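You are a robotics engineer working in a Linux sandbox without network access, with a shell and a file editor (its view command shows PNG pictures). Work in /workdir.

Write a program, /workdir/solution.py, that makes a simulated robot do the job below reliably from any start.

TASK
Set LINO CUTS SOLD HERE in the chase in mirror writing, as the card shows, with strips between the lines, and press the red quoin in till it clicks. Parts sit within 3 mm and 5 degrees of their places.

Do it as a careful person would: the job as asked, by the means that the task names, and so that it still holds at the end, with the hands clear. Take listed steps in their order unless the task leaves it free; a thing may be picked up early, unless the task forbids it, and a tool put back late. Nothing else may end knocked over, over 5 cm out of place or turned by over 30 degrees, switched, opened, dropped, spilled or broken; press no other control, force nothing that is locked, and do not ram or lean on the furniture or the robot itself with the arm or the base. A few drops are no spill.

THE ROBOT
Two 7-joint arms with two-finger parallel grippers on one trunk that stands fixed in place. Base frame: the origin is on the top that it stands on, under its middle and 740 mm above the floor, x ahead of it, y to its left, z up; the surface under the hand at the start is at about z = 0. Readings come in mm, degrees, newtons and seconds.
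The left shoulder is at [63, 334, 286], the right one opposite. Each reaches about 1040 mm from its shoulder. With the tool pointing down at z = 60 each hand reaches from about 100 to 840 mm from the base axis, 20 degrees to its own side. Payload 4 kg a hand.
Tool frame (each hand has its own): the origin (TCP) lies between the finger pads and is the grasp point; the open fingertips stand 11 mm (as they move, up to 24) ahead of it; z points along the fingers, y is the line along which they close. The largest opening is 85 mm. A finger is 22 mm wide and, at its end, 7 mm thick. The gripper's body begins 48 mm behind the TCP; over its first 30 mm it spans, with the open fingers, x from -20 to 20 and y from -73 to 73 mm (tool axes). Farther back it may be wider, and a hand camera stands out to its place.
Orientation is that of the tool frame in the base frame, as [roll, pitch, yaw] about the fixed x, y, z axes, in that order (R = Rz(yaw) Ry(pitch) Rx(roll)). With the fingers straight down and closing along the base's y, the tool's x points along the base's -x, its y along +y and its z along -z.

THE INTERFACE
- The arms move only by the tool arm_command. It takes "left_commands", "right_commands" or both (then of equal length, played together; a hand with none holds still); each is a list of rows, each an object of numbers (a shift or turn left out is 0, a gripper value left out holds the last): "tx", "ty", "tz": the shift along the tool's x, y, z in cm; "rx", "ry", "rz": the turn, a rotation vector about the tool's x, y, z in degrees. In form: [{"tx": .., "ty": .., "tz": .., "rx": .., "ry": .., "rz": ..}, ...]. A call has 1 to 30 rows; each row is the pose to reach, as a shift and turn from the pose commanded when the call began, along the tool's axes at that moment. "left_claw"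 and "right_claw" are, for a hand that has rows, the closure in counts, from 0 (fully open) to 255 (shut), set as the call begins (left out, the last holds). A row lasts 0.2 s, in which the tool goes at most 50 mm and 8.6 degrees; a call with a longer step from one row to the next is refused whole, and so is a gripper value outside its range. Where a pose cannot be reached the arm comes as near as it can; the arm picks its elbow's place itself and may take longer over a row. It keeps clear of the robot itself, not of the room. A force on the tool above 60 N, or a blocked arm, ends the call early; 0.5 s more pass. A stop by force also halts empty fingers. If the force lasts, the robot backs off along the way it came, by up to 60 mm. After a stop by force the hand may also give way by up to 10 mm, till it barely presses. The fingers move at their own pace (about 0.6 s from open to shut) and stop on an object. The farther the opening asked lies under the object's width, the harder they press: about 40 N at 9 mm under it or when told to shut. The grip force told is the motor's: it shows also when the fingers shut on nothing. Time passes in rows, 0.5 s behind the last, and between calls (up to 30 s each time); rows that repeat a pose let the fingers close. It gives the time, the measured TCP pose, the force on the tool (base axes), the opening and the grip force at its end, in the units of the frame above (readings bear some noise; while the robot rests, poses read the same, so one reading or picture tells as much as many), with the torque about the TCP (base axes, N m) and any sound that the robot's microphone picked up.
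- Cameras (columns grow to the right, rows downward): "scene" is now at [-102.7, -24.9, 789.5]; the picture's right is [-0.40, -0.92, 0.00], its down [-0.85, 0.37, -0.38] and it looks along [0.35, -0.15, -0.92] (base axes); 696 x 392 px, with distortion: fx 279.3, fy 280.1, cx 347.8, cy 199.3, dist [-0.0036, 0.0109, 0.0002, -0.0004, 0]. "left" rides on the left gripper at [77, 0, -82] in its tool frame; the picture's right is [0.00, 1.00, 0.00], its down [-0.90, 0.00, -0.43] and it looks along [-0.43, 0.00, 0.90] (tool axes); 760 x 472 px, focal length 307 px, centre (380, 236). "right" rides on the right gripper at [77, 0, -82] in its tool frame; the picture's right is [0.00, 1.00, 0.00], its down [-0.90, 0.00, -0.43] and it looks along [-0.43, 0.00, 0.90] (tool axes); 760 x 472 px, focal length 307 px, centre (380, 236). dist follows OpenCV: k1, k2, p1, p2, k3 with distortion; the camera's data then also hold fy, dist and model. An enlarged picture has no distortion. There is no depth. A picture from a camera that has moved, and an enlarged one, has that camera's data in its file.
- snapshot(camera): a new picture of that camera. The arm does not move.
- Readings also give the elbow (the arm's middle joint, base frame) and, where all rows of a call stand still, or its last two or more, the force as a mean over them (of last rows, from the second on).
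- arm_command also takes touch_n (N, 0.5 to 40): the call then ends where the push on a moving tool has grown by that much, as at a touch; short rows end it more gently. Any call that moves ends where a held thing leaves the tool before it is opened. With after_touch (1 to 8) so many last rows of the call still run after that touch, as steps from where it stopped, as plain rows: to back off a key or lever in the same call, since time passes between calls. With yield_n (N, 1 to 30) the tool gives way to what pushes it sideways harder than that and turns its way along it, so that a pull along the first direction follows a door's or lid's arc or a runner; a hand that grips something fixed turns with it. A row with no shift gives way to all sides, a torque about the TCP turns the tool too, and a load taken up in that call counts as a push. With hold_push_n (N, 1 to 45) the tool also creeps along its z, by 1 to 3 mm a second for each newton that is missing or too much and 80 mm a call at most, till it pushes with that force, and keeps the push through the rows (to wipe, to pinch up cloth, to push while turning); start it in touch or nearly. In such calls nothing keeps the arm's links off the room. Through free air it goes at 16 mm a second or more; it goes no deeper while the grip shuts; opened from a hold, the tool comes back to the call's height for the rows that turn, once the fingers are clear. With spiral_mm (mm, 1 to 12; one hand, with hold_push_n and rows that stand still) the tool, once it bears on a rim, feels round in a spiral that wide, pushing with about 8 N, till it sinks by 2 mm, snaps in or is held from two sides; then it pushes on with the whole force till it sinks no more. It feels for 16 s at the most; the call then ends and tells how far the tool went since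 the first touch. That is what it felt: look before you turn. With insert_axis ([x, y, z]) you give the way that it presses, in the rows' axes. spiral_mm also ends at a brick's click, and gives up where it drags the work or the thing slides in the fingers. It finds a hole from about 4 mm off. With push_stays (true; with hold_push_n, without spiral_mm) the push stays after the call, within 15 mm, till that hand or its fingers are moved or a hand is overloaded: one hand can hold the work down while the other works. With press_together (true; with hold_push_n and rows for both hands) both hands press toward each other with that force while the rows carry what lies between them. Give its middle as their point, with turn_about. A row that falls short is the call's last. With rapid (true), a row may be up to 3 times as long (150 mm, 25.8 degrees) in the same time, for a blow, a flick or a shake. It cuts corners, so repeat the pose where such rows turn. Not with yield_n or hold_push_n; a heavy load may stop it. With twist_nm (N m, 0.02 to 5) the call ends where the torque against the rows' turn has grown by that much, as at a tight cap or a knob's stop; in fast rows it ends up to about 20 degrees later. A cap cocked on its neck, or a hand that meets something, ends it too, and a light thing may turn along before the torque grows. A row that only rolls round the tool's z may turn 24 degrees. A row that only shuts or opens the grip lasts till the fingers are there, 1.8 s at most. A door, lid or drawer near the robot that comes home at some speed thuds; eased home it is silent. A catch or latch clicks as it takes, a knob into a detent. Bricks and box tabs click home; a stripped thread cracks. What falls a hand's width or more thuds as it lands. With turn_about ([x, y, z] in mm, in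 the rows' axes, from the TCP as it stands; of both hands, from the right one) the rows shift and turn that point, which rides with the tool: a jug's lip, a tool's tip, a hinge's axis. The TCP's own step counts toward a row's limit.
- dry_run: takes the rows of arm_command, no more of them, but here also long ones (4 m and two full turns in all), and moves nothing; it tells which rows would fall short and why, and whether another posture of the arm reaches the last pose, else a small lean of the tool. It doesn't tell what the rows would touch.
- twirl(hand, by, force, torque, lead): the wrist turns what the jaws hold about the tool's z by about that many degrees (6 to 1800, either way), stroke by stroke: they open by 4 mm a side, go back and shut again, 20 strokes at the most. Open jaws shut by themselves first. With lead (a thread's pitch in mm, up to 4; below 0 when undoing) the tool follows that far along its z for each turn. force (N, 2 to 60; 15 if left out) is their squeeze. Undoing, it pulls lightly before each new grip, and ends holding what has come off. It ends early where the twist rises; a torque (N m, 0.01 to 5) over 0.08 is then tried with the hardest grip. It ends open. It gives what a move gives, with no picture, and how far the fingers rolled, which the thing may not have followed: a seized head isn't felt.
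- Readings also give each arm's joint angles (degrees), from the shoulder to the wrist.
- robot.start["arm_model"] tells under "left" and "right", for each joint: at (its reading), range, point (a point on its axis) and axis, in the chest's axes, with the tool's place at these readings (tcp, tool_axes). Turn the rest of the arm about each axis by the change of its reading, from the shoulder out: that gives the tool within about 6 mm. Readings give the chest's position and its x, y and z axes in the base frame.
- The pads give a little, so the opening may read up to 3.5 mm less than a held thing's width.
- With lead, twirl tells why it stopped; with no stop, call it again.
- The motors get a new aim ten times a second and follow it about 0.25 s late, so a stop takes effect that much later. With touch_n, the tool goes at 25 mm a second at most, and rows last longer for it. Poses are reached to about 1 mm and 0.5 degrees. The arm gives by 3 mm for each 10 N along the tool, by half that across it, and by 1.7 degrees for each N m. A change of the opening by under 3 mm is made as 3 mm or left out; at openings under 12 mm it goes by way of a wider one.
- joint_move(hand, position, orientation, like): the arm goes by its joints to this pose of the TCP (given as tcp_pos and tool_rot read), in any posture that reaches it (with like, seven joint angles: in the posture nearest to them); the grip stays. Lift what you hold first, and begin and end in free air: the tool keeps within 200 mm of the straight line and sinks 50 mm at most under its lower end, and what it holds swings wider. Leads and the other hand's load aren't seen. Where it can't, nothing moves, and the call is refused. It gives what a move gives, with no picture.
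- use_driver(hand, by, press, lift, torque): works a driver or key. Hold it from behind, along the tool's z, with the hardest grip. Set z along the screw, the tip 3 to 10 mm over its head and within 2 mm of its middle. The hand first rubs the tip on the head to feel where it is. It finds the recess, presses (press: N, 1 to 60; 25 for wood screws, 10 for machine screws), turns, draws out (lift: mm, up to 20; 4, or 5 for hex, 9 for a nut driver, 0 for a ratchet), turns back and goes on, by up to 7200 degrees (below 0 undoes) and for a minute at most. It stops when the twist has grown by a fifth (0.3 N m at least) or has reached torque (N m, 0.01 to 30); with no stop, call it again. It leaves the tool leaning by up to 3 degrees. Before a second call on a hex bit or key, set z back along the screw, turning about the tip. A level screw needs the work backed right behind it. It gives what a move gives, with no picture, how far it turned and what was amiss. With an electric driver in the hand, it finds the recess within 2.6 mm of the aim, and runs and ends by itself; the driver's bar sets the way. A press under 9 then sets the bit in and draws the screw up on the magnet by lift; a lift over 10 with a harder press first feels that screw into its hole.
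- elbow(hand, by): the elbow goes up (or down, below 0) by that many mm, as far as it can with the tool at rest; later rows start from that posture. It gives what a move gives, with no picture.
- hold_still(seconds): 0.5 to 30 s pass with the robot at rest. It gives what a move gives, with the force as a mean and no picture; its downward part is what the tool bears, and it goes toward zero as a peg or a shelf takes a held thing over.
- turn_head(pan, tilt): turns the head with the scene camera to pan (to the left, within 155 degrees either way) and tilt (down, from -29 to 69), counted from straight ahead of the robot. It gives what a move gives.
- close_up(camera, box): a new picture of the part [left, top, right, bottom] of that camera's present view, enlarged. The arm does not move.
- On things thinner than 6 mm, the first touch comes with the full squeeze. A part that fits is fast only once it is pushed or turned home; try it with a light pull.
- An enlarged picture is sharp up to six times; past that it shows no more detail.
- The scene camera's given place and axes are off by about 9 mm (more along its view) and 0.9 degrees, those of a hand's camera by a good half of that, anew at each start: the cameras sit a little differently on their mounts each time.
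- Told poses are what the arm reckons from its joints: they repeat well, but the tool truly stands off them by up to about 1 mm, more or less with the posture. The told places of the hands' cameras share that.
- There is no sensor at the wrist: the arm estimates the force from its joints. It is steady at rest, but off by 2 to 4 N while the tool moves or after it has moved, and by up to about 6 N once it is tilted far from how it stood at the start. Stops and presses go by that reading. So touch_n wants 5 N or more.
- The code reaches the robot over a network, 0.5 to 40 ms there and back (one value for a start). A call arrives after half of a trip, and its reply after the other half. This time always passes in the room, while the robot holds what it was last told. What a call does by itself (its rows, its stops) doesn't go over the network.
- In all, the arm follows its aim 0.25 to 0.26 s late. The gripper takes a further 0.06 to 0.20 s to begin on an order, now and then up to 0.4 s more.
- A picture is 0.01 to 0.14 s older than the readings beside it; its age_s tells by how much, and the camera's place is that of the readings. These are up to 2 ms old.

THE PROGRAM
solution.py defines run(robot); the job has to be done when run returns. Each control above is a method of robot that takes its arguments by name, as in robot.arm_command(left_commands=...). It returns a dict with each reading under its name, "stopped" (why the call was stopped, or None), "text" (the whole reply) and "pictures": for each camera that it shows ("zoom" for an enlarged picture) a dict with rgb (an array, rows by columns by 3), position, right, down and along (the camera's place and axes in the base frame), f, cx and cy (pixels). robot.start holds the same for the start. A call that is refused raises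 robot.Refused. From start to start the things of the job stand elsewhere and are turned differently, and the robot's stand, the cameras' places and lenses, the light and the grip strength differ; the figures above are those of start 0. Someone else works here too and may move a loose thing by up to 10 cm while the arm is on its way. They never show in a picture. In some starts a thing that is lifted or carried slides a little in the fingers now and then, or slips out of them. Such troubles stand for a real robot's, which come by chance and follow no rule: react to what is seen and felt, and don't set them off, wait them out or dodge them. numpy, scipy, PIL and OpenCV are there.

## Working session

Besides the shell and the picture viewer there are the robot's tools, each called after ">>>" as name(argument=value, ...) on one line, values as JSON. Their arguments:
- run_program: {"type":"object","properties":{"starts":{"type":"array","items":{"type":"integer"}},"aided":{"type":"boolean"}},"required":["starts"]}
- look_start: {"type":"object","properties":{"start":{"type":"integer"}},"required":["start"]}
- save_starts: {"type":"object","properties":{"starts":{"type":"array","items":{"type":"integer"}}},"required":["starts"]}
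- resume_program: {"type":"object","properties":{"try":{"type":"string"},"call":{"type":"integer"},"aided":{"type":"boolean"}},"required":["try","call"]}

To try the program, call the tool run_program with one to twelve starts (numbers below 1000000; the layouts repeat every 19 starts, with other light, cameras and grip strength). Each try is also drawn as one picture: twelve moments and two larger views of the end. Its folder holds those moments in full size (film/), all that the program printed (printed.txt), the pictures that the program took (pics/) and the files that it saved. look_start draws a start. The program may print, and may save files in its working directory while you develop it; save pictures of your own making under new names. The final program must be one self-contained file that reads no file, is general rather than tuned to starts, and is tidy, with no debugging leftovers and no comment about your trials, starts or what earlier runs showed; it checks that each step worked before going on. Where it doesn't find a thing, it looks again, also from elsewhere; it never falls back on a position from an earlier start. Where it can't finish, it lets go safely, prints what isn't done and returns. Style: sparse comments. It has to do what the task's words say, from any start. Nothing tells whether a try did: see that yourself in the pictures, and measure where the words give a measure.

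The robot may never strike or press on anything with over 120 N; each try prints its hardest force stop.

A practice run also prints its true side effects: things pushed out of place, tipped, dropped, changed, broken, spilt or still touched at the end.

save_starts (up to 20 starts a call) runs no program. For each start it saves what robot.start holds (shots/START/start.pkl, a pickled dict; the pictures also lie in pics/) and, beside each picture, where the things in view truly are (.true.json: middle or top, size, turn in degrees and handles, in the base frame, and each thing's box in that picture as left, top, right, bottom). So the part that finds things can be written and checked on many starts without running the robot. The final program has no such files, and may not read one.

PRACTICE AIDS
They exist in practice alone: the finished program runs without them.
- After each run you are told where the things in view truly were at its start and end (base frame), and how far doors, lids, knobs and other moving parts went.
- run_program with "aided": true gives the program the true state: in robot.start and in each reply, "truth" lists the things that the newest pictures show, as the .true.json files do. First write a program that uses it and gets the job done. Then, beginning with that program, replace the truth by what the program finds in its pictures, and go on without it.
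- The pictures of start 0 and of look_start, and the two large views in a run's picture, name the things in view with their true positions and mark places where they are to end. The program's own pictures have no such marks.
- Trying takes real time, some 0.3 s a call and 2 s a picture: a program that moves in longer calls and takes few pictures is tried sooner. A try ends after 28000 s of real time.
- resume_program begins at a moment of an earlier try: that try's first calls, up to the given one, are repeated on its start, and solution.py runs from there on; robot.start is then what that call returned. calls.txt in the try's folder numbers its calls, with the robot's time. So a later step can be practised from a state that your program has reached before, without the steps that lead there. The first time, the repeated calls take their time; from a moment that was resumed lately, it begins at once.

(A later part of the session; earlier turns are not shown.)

```bash
cd /workdir; sed -n 58,155p dev/src/b_vision.py; cat dev/src/c_room.py
```

```text
            cv2.fillConvexPoly(self.clear, cv2.convexHull(self.project(points).astype(np.int32)), 0)

    def shows(self, points):
        return sample(self.clear, self.project(np.atleast_2d(points))) > 0.99

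    def unscreened(self, points):
        """Whether the lines of sight through these points miss all that could hide a loose part or pass for one."""
        free, eye = np.ones(points.shape[:-1], bool), self.pose[:3, 3]
        for inverse, low, high, margin in self.room.screens():
            start, rays = apply(inverse, eye), (points - eye) @ inverse[:3, :3].T + 1e-9
            lengths = np.sort([(np.subtract(low, margin) - start) / rays, (np.add(high, margin) - start) / rays], axis=0)
            enter, leave = lengths[0].max(-1), lengths[1].min(-1)
            free &= (enter > leave) | (leave < 0) | (enter * (eye[2] - points[..., 2]) > eye[2])
        return free

    def share(self, colour, points):
        """How much of a colour these points show; none if most of them are hidden."""
        seen = self.shows(points)
        return colours(sample(self.rgb, self.project(points)))[colour][seen].mean() if seen.mean() > 0.3 else 0.0

    def grain(self, point):
        """Millimetres to a pixel at this point."""
        return max((point - self.pose[:3, 3]) @ self.pose[:3, 2], 1) / self.focal[0]

    def from_above(self, centre, cells, step, only_loose=False):
        """Colour masks of the level plane through `centre`; rows run along y, columns along x."""
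        ticks = [np.arange(-n, n + 1) * step for n in np.broadcast_to(cells, 2)]
        x, y = np.meshgrid(*ticks)
        points = np.dstack([x, y, 0 * x]) + centre
        pixels = self.project(points)
        soft = cv2.GaussianBlur(self.rgb, (0, 0), float(np.clip(0.35 * step / self.grain(centre), 0.5, 4)))
        seen = sample(self.clear, pixels) * (not only_loose or self.unscreened(points))
        masks = {name: mask * seen for name, mask in colours(sample(soft, pixels)).items()}
        return dict(masks, seen=seen, points=points)

    def edge_points(self, edges, pose, reach):
        """Looks for the model's edges within `reach`: model points, their pixels, normals, share found."""
        normals = np.c_[edges[:, 2:4], np.zeros(len(edges))]
        eye = relative(pose, self.pose)[:2, 3]
        facing = ((eye - edges[:, :2]) * edges[:, 2:4]).sum(1) > 0
        model = np.c_[edges[:, :2], np.where(facing, edges[:, 4], edges[:, 5])]
        usable = np.isfinite(model[:, 2])
        model, normals, mix = model[usable], normals[usable], edges[usable, 6:]
        pixels = self.project(apply(pose, model))
        tangent = unit(self.project(apply(pose, model + np.cross(normals, [0, 0, 1]))) - pixels)
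        across = tangent[:, ::-1] * [1, -1]
        scale = ((self.project(apply(pose, model + normals)) - pixels) * across).sum(1)
        across, span = across * np.sign(scale)[:, None], np.maximum(abs(scale) * reach, 1.5)
        steps = np.arange(-2 * int(span.max(initial=0).clip(0, 60)) - 10, 0) / 2
        steps = np.r_[steps, 0, -steps[::-1]]
        line = pixels[:, None] + steps[:, None] * across[:, None]
        within = abs(steps) <= span[:, None]
        visible = ((sample(self.clear, line) > 0.99) | ~within).all(1)
        profile = sum(sample(self.rgb, line + k * tangent[:, None]) for k in (-1.5, -0.5, 0.5, 1.5)) / 4
        slope = gaussian_filter1d(np.einsum("nsc,nc->ns", profile, mix), 2.2, axis=1, order=1)
        best, rows = np.where(within, slope, -np.inf).argmax(1), np.arange(len(model))
        before, peak, after = (slope[rows, np.clip(best + k, 0, len(steps) - 1)] for k in (-1, 0, 1))
        found = visible & (peak >= before) & (peak >= after) & (peak > 0.7)
        offset = steps[best] + 0.25 * (before - after) / np.minimum(before - 2 * peak + after, -1e-6)
        return model[found], (pixels + offset[:, None] * across)[found], across[found], visible

    def fit(self, edges, pose, reaches, freedom=LEVEL):
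        """Moves the pose so that the edges lie on the picture's; gives it and the share that agree."""
        freedom, change = np.array(freedom, float), np.zeros(6)
        grain = self.grain(pose[:3, 3])
        noise = max(0.35, 0.08 / grain)
        for reach in reaches:
            model, pixels, across, visible = self.edge_points(edges, pose @ twist(change), reach)
            if len(model) < 15:
                return pose, 0.0

            def misfit(vector):
                return ((self.project(apply(pose @ twist(vector), model)) - pixels) * across).sum(1)

            for spread in np.maximum(np.array([1, 0.5, 0.25, 0.1]) * reach / grain, 2 * noise):
                errors = misfit(change)
                jacobian = np.column_stack([(misfit(change + 0.01 * axis) - errors) / 0.01 for axis in np.eye(6)])
                weights = 0.1 / noise ** 2 / (1 + (errors / spread) ** 2) ** 2
                stiffness = 1 / np.maximum(freedom, 1e-5) ** 2
                normal = jacobian.T @ (weights[:, None] * jacobian) + np.diag(stiffness)
                change = change - np.linalg.solve(normal, jacobian.T @ (weights * errors) + stiffness * change)
        agree = (abs(misfit(change)) < max(0.9, 0.45 / grain)).sum()
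        return pose @ twist(change), agree / max(visible.sum(), 0.4 * len(visible))


def fit_part(view, kind, pose, reaches, freedom):
    """Like View.fit; the top and the foot of a long part's end look alike, so both readings are tried."""
    edges = part_edges(kind)
    pose, share = view.fit(edges, pose, reaches, freedom)
    if kind in WIDTH:
        return pose, share
    fits = [view.fit(edges, pose @ frame(x=shift), (1.2, reaches[-1]), freedom) for shift in (0, -1.6, 1.6, -3.2, 3.2)]
    return max(fits, key=lambda fit: fit[1])


def stencil(kind, x, y):
    """What the colour masks should show over a thing: (mask's name, values, where they count)."""
    def within(half_x, half_y):


# ---------------------------------------------------------------- reach and room

SHOULDER = dict(left=np.array([60, 330, 285.8]), right=np.array([60, -330, 285.8]))
UPPER, FORE, WRIST, LIMITS = 420.8, 314.4, 309.5, 8
CAMERA, GAZE = np.array([77.0, 0, -82]), np.array([-0.31, 0, 0.95])


def state_of(pose):
    """Place, yaw and lean of a tool pose: the numbers in which ways are planned."""
    lean = unit(np.cross([0, 0, -1], pose[:3, 2])) * np.degrees(np.arccos(np.clip(-pose[2, 2], -1, 1)))
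    return np.r_[pose[:3, 3], yaw_of(twist(np.r_[0, 0, 0, -lean]) @ pose @ DOWN), lean[:2]]


def poses_of(states):
    poses = np.tile(np.eye(4), (len(states), 1, 1))
    lean = Rotation.from_rotvec(states[:, [4, 5, 3]] * [1, 1, 0], degrees=True)
    poses[:, :3, :3] = (lean * Rotation.from_rotvec(states[:, 3:4] * [0, 0, 1], degrees=True)).as_matrix()
    poses[:, :3, 3] = states[:, :3]
    return poses @ DOWN


def between(start, end, step, turn=7.5):
    """Tool poses from one state to another, gentle at both ends."""
    change = end - start
    count = max(np.linalg.norm(change[:3]) / step, (abs(change[3]) + np.linalg.norm(change[4:])) / turn)
    ticks = np.arange(int(np.ceil(count + 1)))
    shares = np.cumsum(np.minimum(1, np.minimum(ticks + 1, ticks[::-1] + 1) / 2))
    return poses_of(start + change * (shares / shares[-1])[:, None])


def posture(side, poses):
    """With the elbow up: the elbow's places, the arm's bearings, the last joint, and how far each limit is."""
    reach = poses[:, :3, 3] - WRIST * poses[:, :3, 2] - SHOULDER[side]
    length = np.linalg.norm(reach, axis=1)
    bearing = np.arctan2(reach[:, 1], reach[:, 0])
    lift = np.arccos(reach[:, 2] / length) - np.arccos(
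        np.clip((UPPER ** 2 + length ** 2 - FORE ** 2) / (2 * UPPER * length), -1, 1))
    bend = np.arccos(np.clip((length ** 2 - UPPER ** 2 - FORE ** 2) / (2 * UPPER * FORE), -1, 1))
    elbow = SHOULDER[side] + UPPER * Rotation.from_euler("ZY", np.c_[bearing, lift]).apply([0, 0, 1])
    forearm = Rotation.from_euler("ZY", np.c_[bearing, lift + bend]).as_matrix()
    wrist = forearm.transpose(0, 2, 1) @ poses[:, :3, :3] * [-1, -1, 1]
    roll, pitch, last, bearing = np.degrees([np.arctan2(wrist[:, 1, 2], wrist[:, 0, 2]), np.arccos(wrist[:, 2, 2].clip(-1, 1)),
                                             np.arctan2(wrist[:, 2, 1], -wrist[:, 2, 0]), bearing])
    angles = np.c_[pitch - 10, 110 - pitch, 110 - abs(roll), 165 - abs(last), 150 - abs(bearing)]
    return elbow, bearing, last, np.c_[length - 251, 727 - length, np.hypot(*reach.T[:2]) - 200, 3 * angles]


def hand_shape(gap):
    """The hand as balls in the tool's frame: rows of x, y, z and radius."""
    half, tip = gap / 2, fingertip(gap)
    finger = [(x, half + y, tip - z, 0) for x in (-11, 0, 11) for y, z in ((0, 0), (7, 0), (14, 13), (14, 25))]
    one_side = np.array(finger + [(0, half + 12, tip - 42, 17), (0, 30 + half / 2, -48, 24), (85, 42, -95, 24)])
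    middle = [(85, 0, -95, 24), (50, 0, -125, 35), (0, 0, -68, 32)] + [(0, 0, -z, 47) for z in range(115, 320, 48)]
    return np.vstack([one_side, one_side * [1, -1, 1, 1], middle])


def arm_shape(side, poses, elbows, hand):
    """Middles and radii of the balls that make up the arm at each pose."""
    wrists = poses[:, :3, 3] - WRIST * poses[:, :3, 2]
    links = [elbows + share * (end - elbows) for end, shares in ((wrists, (0, 0.25, 0.5, 0.75)), (SHOULDER[side], (0.2, 0.4, 0.6)))
             for share in shares]
    middles = hand[:, :3] @ poses[:, :3, :3].transpose(0, 2, 1) + poses[:, None, :3, 3]
    return np.concatenate([middles, np.stack(links, axis=1)], axis=1), np.r_[hand[:, 3], [58] * len(links)]


class Room:
    """What is known of the things on and around the table."""

    def __init__(self):
        self.chase = self.wall = self.outline = None
        self.boards, self.loose, self.done, self.doubt, self.locked = {}, [], [], 35.0, False

    def listen(self, reply):
        """A snap tells that the quoin has gone home, a pop that it has come loose again."""
        for sound in re.findall("snap|click|pop", str(reply.get("heard"))):
            self.locked = sound != "pop"

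    def set_parts(self):
        return [Part(slot.kind, self.chase @ slot.pose) for slot in self.done]

    def parts(self):
        return self.loose + self.set_parts()

    def strays(self):
        return [part for part in self.loose if on_chase(self.chase, part.middle())]

    def lies_level(self, part):
        """Whether a part stands upright, on the table or wholly on the chase's bed."""
        outline = apply(np.linalg.inv(self.chase), part.outline())[:, :2]
        in_chase = part.pose[2, 3] < BED + 1 and (abs(outline) < np.add(INNER, 1.5)).all()
        return part.stands_on_table() or in_chase and slant(part.pose) < 1

    def off_wall(self, point):
        return -relative(self.wall, frame(*point))[1, 3]

    def floors(self, point):
        """Heights on which a part may lie at this point."""
        return (BED, RIM) if on_chase(self.chase, point) else (0,)

    def filled_to(self):
        return min([slot.y - SIZE[slot.kind][1] / 2 for slot in self.done], default=INNER[1])

    def screens(self):
        return board_boxes(self.boards, 2) + [solid for part in self.set_parts() for solid in part.boxes(1.5)]

    def shunned(self):
        """The air over the chase and over the set type, where nothing should fall."""
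        shapes = [(self.chase, np.multiply(OUTER, 2))] + [(part.pose, SIZE[part.kind]) for part in self.set_parts()]
        return [box(pose, *corners((*size[:2], 2000))[[0, -1]], 25) for pose, size in shapes]

    def boxes(self, beside=None):
        """Obstacles, leaving out the part or the chase that the hand is to work at."""
        found = [box(frame(), (-120, -40, 0), (50, 40, 900), 15)]
        found += [box(frame(*place[:2]), (-42, -42, 0), (42, 42, 330), 18) for place in SHOULDER.values()]
        # Higher up the wall gets more room, as the elbow's way is not known closely; then comes the shelf.
        found += [box(self.wall, (-3000, -depth, height), (3000, 1000, 3000), 12)
                  for depth, height in ((self.doubt, -1000), (65, 480), (SHELF_DEPTH, SHELF_HEIGHT))]
        found += board_boxes(self.boards, self.doubt)
        if "card" not in self.boards:
            # As long as the card has not been seen, all the place beside the sheet is kept for it.
            found += [box(self.boards["sheet"] @ frame(roll=-LEAN), (200, -50, 0), (520, 130, BOARDS["card"][1]), self.doubt)]
        if beside is self.chase:
            parts = [part for part in self.loose if part not in self.strays()]
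        else:
            parts = [part for part in self.parts() if part is not beside]
            found += [box(self.chase, (-OUTER[0], -OUTER[1], 0), (*OUTER, BED), 1.5),
                      box(self.chase, (-38, OUTER[1], 0), (38, HANDLE, RIM), 2.5)]
            for pose in (self.chase, self.chase @ frame(yaw=180)):
                found += [box(pose, (INNER[0], -OUTER[1], 0), (*OUTER, RIM), 2),
                          box(pose, (-OUTER[0], INNER[1], 0), (*OUTER, RIM), 2)]
        return found + [solid for part in parts for solid in part.boxes(2.5)]


def clearances(side, poses, hand, obstacles):
    """For each pose, how far it keeps from each limit of the arm and each obstacle; below 0 is too near."""
    poses = np.asarray(poses)
    elbows, _, _, limits = posture(side, poses)
    middles, radii = arm_shape(side, poses, elbows, hand)
    gaps = [(box_distance(apply(inverse, middles), low, high) - radii).min(1) - margin
            for inverse, low, high, margin in obstacles]
    return np.c_[limits, np.array(gaps).T, (middles[..., 2] - 1.2 * radii).min(1) - 1]
```

```bash
cd /workdir; cat dev/src/d_arm.py dev/src/e_plan.py
```

```text
# ---------------------------------------------------------------- arms

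class Camera:
    def __init__(self, robot, name, room, arm=None):
        self.robot, self.name, self.room, self.arm = robot, name, room, arm
        self.fix, self.gains, self.wide, self.mount = np.zeros(6), None, None, None

    def view(self, reply, name):
        self.room.listen(reply)
        picture, gains = reply["pictures"][name], 1 if self.gains is None else self.gains
        if not self.arm:
            return View(picture, self.fix, gains, self.room)
        view = View(dict(picture, position=apply(self.arm.tool, CAMERA)), self.fix, gains, self.room)
        view.hide_fingers(self.arm.tool, self.arm.gap)
        return view

    def carrier(self):
        return self.arm.tool if self.arm else frame()

    def look(self):
        reply = self.robot.snapshot(camera=self.name)
        gains = white_balance(reply["pictures"][self.name]["rgb"])
        self.gains = self.gains if gains is None else gains
        self.wide = self.view(reply, self.name)
        self.mount = relative(self.carrier(), self.wide.told)
        return self.wide

    def enlarge(self, point, zoom):
        """A close-up of what lies around a point."""
        size = np.array(self.wide.rgb.shape[1::-1])
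        half = size / np.clip(zoom, 1, 6) / 2
        middle = np.clip(self.wide.project(point, self.carrier() @ self.mount @ twist(self.fix)), half, size - half)
        bounds = [int(round(value)) for value in np.r_[middle - half, middle + half]]
        return self.view(self.robot.close_up(camera=self.name, box=bounds), "zoom")


class Arm:
    def __init__(self, robot, side, room):
        self.robot, self.side, self.room = robot, side, room
        self.camera = Camera(robot, side, room, self)
        self.other = self.held = self.seen = None
        self.parked, self.calibrated, self.width, self.trail = False, False, 0.0, []
        self.read(robot.start)
        self.aim, self.at_rest = self.tool, self.bulk()

    def read(self, reply):
        def reading(name):
            return np.array(reply[f"{self.side}_{name}"], float)

        self.room.listen(reply)
        self.tool = frame(*reading("tcp_pos"), *reading("tool_rot")[::-1])
        self.gap, self.force, self.elbow = float(reading("finger_gap")), reading("contact_force"), reading("elbow")
        self.joints = reading("joint angles")
        self.flipped = self.joints[5] < 0
        self.last_joint = wrap(self.joints[6] + 180 * self.flipped) * (1 if self.side == "left" else -1)

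    def rows(self, poses):
        return [dict(zip(("tx", "ty", "tz", "rx", "ry", "rz"), (untwist(relative(self.aim, pose)) / [10, 10, 10, 1, 1, 1]).tolist()))
                for pose in poses]

    def follow(self, poses, opening=None, **options):
        """Moves through the poses, a row each; the reply, whose 'stopped' tells of a touch."""
        if opening is not None:
            options[f"{self.side}_claw"] = int(round(np.interp(opening, (0, 11.2, 22, 32, 52, 85.2), (255, 220, 190, 160, 100, 0))))
        self.parked = False
        for batch in np.array_split(np.array(poses), (len(poses) + 20) // 21):
            reply = self.robot.arm_command(**{f"{self.side}_commands": self.rows(batch)}, **options)
            self.read(reply)
            if self.held and self.gap < self.width - 4:
                kind, self.held, self.aim = self.held.kind, None, self.tool
                raise Trouble(f"the {kind} slipped out of the fingers")
            lag = untwist(relative(batch[-1], self.tool))
            if reply["stopped"] or "hold_push_n" in options or np.linalg.norm(lag[:3]) > 6 or np.linalg.norm(lag[3:]) > 3:
                self.aim = self.tool
                return dict(reply, stopped=reply["stopped"] or "hold_push_n" not in options and "fell short")
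            # The commanded pose is never told, so it is tracked and drawn toward the readings in free air.
            self.aim = batch[-1] @ twist(lag * (0 if "touch_n" in options else 0.25))
        return reply

    def line(self, goals, step, start=None):
        """Poses along straight lines through the goals."""
        poses, state = [], state_of(self.aim if start is None else start)
        for goal in goals:
            end = state_of(goal)
            end[3] = state[3] + wrap(end[3] - state[3])
            poses, state = poses + list(between(state, end, step, min(7.5, step))), end
        return poses

    def grip(self, opening):
        self.follow([self.aim] * 3, opening)
        self.width = self.gap

    def tips_at(self, point):
        """The pose, turned as now, that has the lowest corner of the shut fingertips at the point's height."""
        shift = point - apply(self.aim, (0, 0, fingertip(0))) + (0, 0, 11 * abs(self.aim[2, 0]))
        return frame(*shift) @ self.aim

    def let_go(self, wider):
        self.held = None
        self.grip(self.gap + wider)

    def rise(self, height=55.0, opening=None):
        """Lifts the hand straight up until the fingers and what they hold are this high."""
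        lowest = apply(self.aim, self.shape()[self.shape()[:, 3] == 0, :3])[:, 2].min()
        if lowest < height - 1:
            self.follow(self.line([frame(z=height - lowest) @ self.aim], 12), opening)

    def see_held(self):
        """Measures how the part sits in the fingers: once it is gripped, and then how far it has slid down."""
        held, edges = self.held, part_edges(self.held.kind)
        view = self.camera.enlarge(apply(self.tool @ held.pose, (0, 0, 8)), 3.5 if held.kind in WIDTH else 1.6)
        if self.seen is None:
            pose, share = fit_part(view, held.kind, self.tool @ held.pose, (3, 2, 1, 0.6), GRIPPED)
        else:
            fits = [view.fit(edges, frame(z=-slide) @ view.pose @ self.seen, (0.7, 0.6), (0.05, 0.2, 1, 0, 0.3, 0.3))
                    for slide in range(8)]
            pose, share = fits[np.argmax([share - 0.01 * slide for slide, (_, share) in enumerate(fits)])]
        if share < 0.48:
            raise Trouble(f"the {held.kind} does not sit well in the fingers")
        self.seen, held.pose = relative(view.pose, pose), relative(self.tool, pose)

    def shape(self, opening=None):
        hand, held = hand_shape(self.gap if opening is None else opening), self.held
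        if held:
            points = np.vstack([corners(SIZE[held.kind]) * (share, 1, 1) for share in (1, 0.35)])
            hand = np.vstack([hand, np.c_[apply(held.pose, points), np.zeros(len(points))]])
        return hand

    def bulk(self):
        """The arm as it stands, as obstacles for the other one."""
        middles, radii = arm_shape(self.side, self.tool[None], self.elbow[None], self.shape())
        return [box(frame(*middle), 0, 0, radius + 25) for middle, radius in zip(middles[0], radii) if radius > 30]

    def obstacles(self, beside=None):
        return self.room.boxes(beside) + self.other.at_rest

    def room_at(self, poses, hand=None, beside=None):
        """For each pose, the least distance from the arm's limits and the least from any obstacle."""
        gaps = clearances(self.side, poses, self.shape() if hand is None else hand, self.obstacles(beside))
        return gaps[:, :LIMITS].min(1), gaps[:, LIMITS:].min(1)

    def detours(self, start, end):
        """Stops to try on a way: round the shoulder, round the chase, back the way the hand came, and at random."""
        hub = SHOULDER[self.side][:2] @ (1, 1j)
        ends = np.array([start[:2], end[:2]]) @ (1, 1j) - hub
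        middle = hub + abs(ends).mean() * np.exp(1j * np.angle(ends).mean())
        yield np.r_[middle.real, middle.imag, (start + end)[2:] / 2]
        if self.held:
            places = apply(self.room.chase, list(product((-105, 0, 105), (self.room.filled_to() - 50, -150, 180), [0])))[:, :2]
            legs = np.linalg.norm(places[:, None] - [start[:2], end[:2]], axis=2)
            for index in np.argsort(legs.sum(1)):
                yield np.r_[places[index], (start + legs[index, 0] / legs[index].sum() * (end - start))[2:]]
        yield from (start + shift for shift in self.trail)
        random = np.random.default_rng(0)
        for spread in np.linspace(0.2, 2, 500):
            offset = spread * random.normal(size=6) * [90, 90, 60 * spread, 35, 10, 10]
            offset[2] = abs(offset[2])
            yield start + random.uniform(-0.2, 1.2, 3).clip(0, 1)[[0, 0, 0, 1, 2, 2]] * (end - start) + offset

    def route(self, goal, opening, shunned=()):
        """The states at the corners of a free way to the goal that carries nothing over what is shunned; or None."""
        start, end = state_of(self.aim), state_of(goal)
        _, bearings, lasts, _ = posture(self.side, np.array([self.aim, goal]))
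        turn = bearings[1] - bearings[0] - lasts[1] + self.last_joint + wrap(lasts[0] - self.last_joint)
        end[3] = start[3] + turn + wrap(end[3] - start[3] - turn)
        hand, obstacles = self.shape(max(self.gap, opening or 0)), self.obstacles()

        def gaps(poses):
            aside = [box_distance(apply(inverse, poses[:, :3, 3]), low, high) - margin for inverse, low, high, margin in shunned]
            return np.column_stack([clearances(self.side, poses, hand, obstacles), *aside])

        allowed = np.minimum(gaps(np.array([self.aim, goal])).min(0), 0) - 1

        def free(poses):
            return (gaps(poses) >= allowed).all()

        def extend(ways, stop):
            nearest = sorted(ways[1:], key=lambda way: np.linalg.norm(way[-1] - stop))[:2]
            return next((way + [stop] for way in ways[:1] + nearest if free(between(way[-1], stop, 22))), None)

        if free(between(start, end, 22)):
            return [start, end]
        trees = [[start]], [[end]]
        for stop in self.detours(start, end):
            if free(poses_of(stop[None])):
                ways = [extend(tree, stop) for tree in trees]
                if all(ways):
                    return ways[0] + ways[1][-2::-1]
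                for tree, way in zip(trees, ways):
                    tree += [way] if way else []
        return None

    def travel(self, goal, opening=None):
        stops = self.held and self.route(goal, opening, self.room.shunned()) or self.route(goal, opening)
        if stops is None:
            raise Blocked(f"the {self.side} hand finds no free way")
        self.trail = [stop - stops[-1] for stop in stops[-2::-1]]
        poses = np.vstack([between(a, b, 35) for a, b in zip(stops, stops[1:])] + [[goal]])
        # The elbow wanders as the hand moves, so it is put back up: more often near the wall or with a leaning hand.
        rows = int(np.interp(self.room.off_wall(SHOULDER[self.side]), (150, 350, 550), (3, 6, 20)))
        rows = min(rows, 5) if poses[:, 2, 2].max() > -0.9 else rows
        for batch in np.array_split(poses, (len(poses) + rows - 1) // rows):
            self.raise_elbow(30 + 2 * rows)
            stopped = self.follow(batch, opening)["stopped"]
            if stopped:
                raise Blocked(f"the {self.side} hand was stopped on its way: {stopped}")
        self.raise_elbow(30 + 2 * rows)

    def raise_elbow(self, leeway):
        if np.linalg.norm(posture(self.side, self.tool[None])[0][0] - self.elbow) > leeway:
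            self.read(self.robot.elbow(hand=self.side, by=300))
        swing, lift, spin, bend, roll, pitch, last = self.joints
        # An upright upper arm may have spun about itself, or the wrist flipped over; either would run into a stop.
        spun = abs(spin) > 80 and abs(lift) < 30
        if spun and self.tool[2, 3] > 130 or self.flipped and self.tool[2, 3] > 300:
            angles = Rotation.from_matrix(self.aim[:3, :3]).as_euler("xyz", degrees=True)
            roll, last = wrap(np.add((roll, last), 180 * self.flipped))
            like = [swing - spin, lift * np.cos(np.radians(spin)), 0, bend, roll, abs(pitch), last]
            with suppress(self.robot.Refused):
                self.read(self.robot.joint_move(hand=self.side, position=self.aim[:3, 3].tolist(),
                                                orientation=angles.tolist(), like=[float(angle) for angle in like]))

    def get_clear(self):
        """Shifts the hand, without turning it, the shortest way to where the whole arm has room."""
        shifts = np.array(sorted(product(range(-180, 181, 30), repeat=3), key=np.linalg.norm))
        ways = state_of(self.aim) + np.c_[shifts, 0 * shifts][:, None] * np.linspace(0, 1, 5)[:, None]
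        gaps = clearances(self.side, poses_of(ways.reshape(-1, 6)), self.shape(), self.obstacles())
        lack = np.minimum(gaps.reshape(len(shifts), 5, -1), 0)
        steady = (np.diff(lack, axis=1) > -0.5).all((1, 2))
        best = np.where(steady, lack[:, -1].sum(1), -np.inf).argmax()
        if best and self.follow(between(ways[best, 0], ways[best, -1], 20))["stopped"]:
            raise Blocked(f"the {self.side} arm is hemmed in")

    def travel_to_best(self, goals, costs, opening=None):
        """Goes to the cheapest of the goals that it can get to; whether there was one."""
        reach, room = self.room_at(goals, self.shape(opening))
        costs = np.asarray(costs) + 30 * ramp(-reach, -40, 0) + 30 * ramp(-room, -20, 0)
        for index in [index for index in np.argsort(costs) if min(reach[index], room[index]) > 0][:5]:
            try:
                self.travel(goals[index], opening)
                return True
            except Blocked:
                self.rise()
        return False

    def face(self, point, distance, yaw=None):
        """Brings the hand's camera to look down at a point."""
        goals, costs = [], []
        yaw = state_of(self.aim)[3] if yaw is None else yaw
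        for turn, pitch, more in product(range(-180, 180, 15), (15, 0, -15, -30, 30), (0, 60, 140)):
            pose = frame(yaw=yaw + turn, pitch=pitch) @ DOWN
            pose[:3, 3] = point - apply(pose, CAMERA + GAZE * (distance + more))
            if pose[2, 3] > 80:
                goals.append(pose)
                costs.append(0.6 * abs(turn) + abs(pitch - 10) + more / 3)
        return self.travel_to_best(goals, costs, 85)

    def park(self):
        """Raises the hand and swings it out of the way of the other arm and of the scene camera."""
        if self.parked:
            return
        self.rise()
        outward = 1 if self.side == "left" else -1
        goals, costs = [], []
        perches = ((400, 380, 0), (290, 400, 0), (290, 470, 0), (750, 470, -40), (880, 470, -60))
        for bearing, turn, (radius, height, pitch) in product(range(75, -40, -5), (0, -90, 90, 180), perches):
            swing = frame(*SHOULDER[self.side][:2], height, outward * bearing)
            goals.append(swing @ frame(x=radius, pitch=pitch) @ frame(yaw=180 + turn) @ DOWN)
            spin = abs(wrap(state_of(goals[-1])[3] - state_of(self.aim)[3]))
            costs.append(-3 * bearing + (height + abs(radius - 400) / 2 + spin) / 10)
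        if not self.travel_to_best(goals, costs):
            raise Blocked(f"the {self.side} arm cannot get out of the way")
        self.parked, self.at_rest = True, self.bulk()


# ---------------------------------------------------------------- what goes where, and how it is held

HOVER, PRESS, MOST_LEAN, NO_WAY = 42.0, 0.7, 62.0, 1000


class Slot:
    """A part's place in the chase, with all before it pushed up to the head and the right side."""

    def __init__(self, kind, x, y, ends_line=False):
        self.kind, self.x, self.y, self.ends_line = kind, x, y, ends_line
        self.pose, self.setback = frame(x, y, BED), 19.0 if kind == "strip" else 0.0

    def way_in(self):
        """Poses of the part in the chase: it comes down with room to spare and slides up to its neighbours."""
        x, y = self.x, self.y - self.setback
        if self.kind in WIDTH and not self.ends_line:
            return [frame(x - 3, y - 3, 30), frame(x - 3, y - 3, BED + 1), frame(x + PRESS, y + PRESS, BED + 1), frame(x, y, BED)]
        if self.kind in WIDTH:
            level = RIM + 2.5
            return [frame(x - 3, y - 2.5, 30), frame(x - 3, y - 2.5, level), frame(x + PRESS, y - 2.5, level),
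                    frame(x + PRESS / 2, y - 2.5, BED + 1), frame(x + PRESS / 2, y + PRESS, BED + 1), frame(x, y, BED)]
        if self.kind == "quoin":
            level = RIM + 2.5
            return [frame(x, y - 3, 32), frame(x, y - 3, level), frame(x, y + 1 + PRESS, level), frame(x, y, level),
                    frame(x, y, BED + 4)]
        return [frame(x - 2.5, y, 32), frame(x - 2.5, y, RIM + 4), frame(x - 2.5, y, RIM, pitch=4.5),
                frame(x + PRESS / 2, y, RIM, pitch=4.5), frame(x + PRESS / 2, y, RIM - 5), frame(x, y, BED)]


def layout():
    slots, y = [], INNER[1]
    for line in LINES:
        if slots:
            slots.append(Slot("strip", INNER[0] - 50, y - 8))
            y -= 16
        x = INNER[0]
        for index, letter in enumerate(line, 1):
            slots.append(Slot(letter, x - WIDTH[letter] / 2, y - 15, index == len(line)))
            x -= WIDTH[letter]
        y -= 30
    return slots + [Slot("quoin", 0, (y - INNER[1]) / 2)]


class Grip:
    """A way to hold a part: the tool's pose in the part's frame, the width held and the opening before."""

    def __init__(self, part, tips, width, spare, cost):
        self.part, self.width, self.opening, self.cost = part, width, width + 2 * spare, cost
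        self.pose = tips @ DOWN @ frame(z=-fingertip(width))

    def tools(self, pose):
        return [frame(z=height) @ pose @ self.pose for height in (0, HOVER / 2, HOVER)]


def setting_grips(part, lean):
    """Grips that keep the fingers above the rim and off the letter beside."""
    kind, grips = part.kind, []
    for flip, yaw, pitch, spare in product((0, 180) if kind in SYMMETRIC else (0,), (0, 180), {lean, -lean}, (12, 8, 5)):
        slope = np.sin(np.radians(pitch))
        if kind in WIDTH:
            x, z, width = min(0, WIDTH[kind] / 2 - 13.5 - 8 * max(slope, 0)), RIM - BED + 1 + 11 * abs(slope), 30
        else:
            x, z, width = (0, 4 + 5 * abs(slope), 16) if kind == "strip" else (0, KNOB[2] - 7, KNOB[1])
        tips = frame(yaw=flip) @ frame(x, 0, z, pitch=pitch) @ frame(yaw=yaw)
        grips.append((flip, Grip(part, tips, width, spare, 12 - spare)))
    return grips


def fetching_grips(part):
    """Any grip that will do to shift an upright part, leaning if need be."""
    kind, grips = part.kind, []
    length, depth, height = KNOB if kind == "quoin" else SIZE[kind]
    sides = [(0, depth), (180, depth)] + [(90, length), (270, length)] * (kind in WIDTH)
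    skews = (0, -14, 14) if kind in WIDTH else (0,)
    shifts = (0, -25, 25) if kind == "strip" else (0,) if part.stands_on_table() else (0, -7, 7)
    for (yaw, width), skew, x, pitch, roll, spare in product(sides, skews, shifts, range(-60, 61, 10), (0, -10, 10), (12, 7)):
        low = 11 * abs(np.sin(np.radians(pitch))) + (width / 2 + spare + 7) * abs(np.sin(np.radians(roll)))
        z = max(height - (11 if part.stands_on_table() else 6), low + 2)
        cost = abs(pitch) + 3 * abs(roll) + 2 * abs(skew) + abs(x) / 2 + 2 * (12 - spare)
        if z < height - 4:
            grips.append(Grip(part, frame(x, 0, z, yaw + skew, pitch, roll), width, spare, cost))
    return grips


def turning_grips(part):
    """Grips on a tipped part, from above or leaning far enough to turn it over."""
    kind, grips = part.kind, []
    length, depth, height = part.solids()[-1]
    axes = [(frame(), depth), (frame(yaw=90), length), (frame(roll=90), height)]
    backs = dict(quoin=(0,), strip=(3,)).get(kind, (0, 4))
    for (axis, width), pitch, flip, back, spare in product(axes, range(-180, 180, 15), (0, 180), backs, (12, 7)):
        tips = frame(z=height / 2) @ axis @ frame(pitch=pitch) @ frame(z=back, yaw=flip)
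        if kind == "quoin" and width == length:
            if abs(pitch) > 90:
                continue
            tips = frame(z=11 * abs(tips[2, 0])) @ tips
        placed = part.pose @ tips
        if width < 60 and abs(placed[2, 1]) < 0.5 and slant(placed) < MOST_LEAN:
            grips.append(Grip(part, tips, width, spare, slant(placed) / 2 + 40 * placed[2, 0] + 2 * (12 - spare) + 3 * back))
    return grips


def landings(grip):
    """The stances in which this grip can lay its part down, no more tipped than it is now."""
    part = grip.part
    # A strip is too long to be held by its ends: it is tilted until it rolls over when let go.
    options = stances(part.kind) + [frame(z=7) @ stance("strip", roll=40)] * (part.kind == "strip" and part.turns_needed())
    return [Part(part.kind, option) for option in options
            if slant(option @ grip.pose @ DOWN) < MOST_LEAN and slant(option) < slant(part.pose) + 45]


def settled(kind, pose):
    """The part once it has been let go at this pose."""
    return Part(kind, pose if slant(pose) > 45 else frame(*pose[:2, 3], 0, yaw_of(pose)))


def strain(arm, grips, poses, beside, opening=None):
    """How hard it is to be at these parts' poses with these grips; infinite where the arm cannot."""
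    result = np.zeros(len(grips))
    openings = np.array([grip.opening if opening is None else grip.width + opening for grip in grips])
    for value in np.unique(openings):
        chosen = np.flatnonzero(openings == value)
        tools = np.array([grips[index].tools(poses[index]) for index in chosen])
        reach, room = (gap.reshape(len(chosen), -1).min(1) for gap in arm.room_at(tools.reshape(-1, 4, 4), hand_shape(value), beside))
        result[chosen] = np.where(np.minimum(reach, room) > 0, 25 * ramp(-reach, -60, 0) + 10 * ramp(-room, -3, 0), np.inf)
    return result
```

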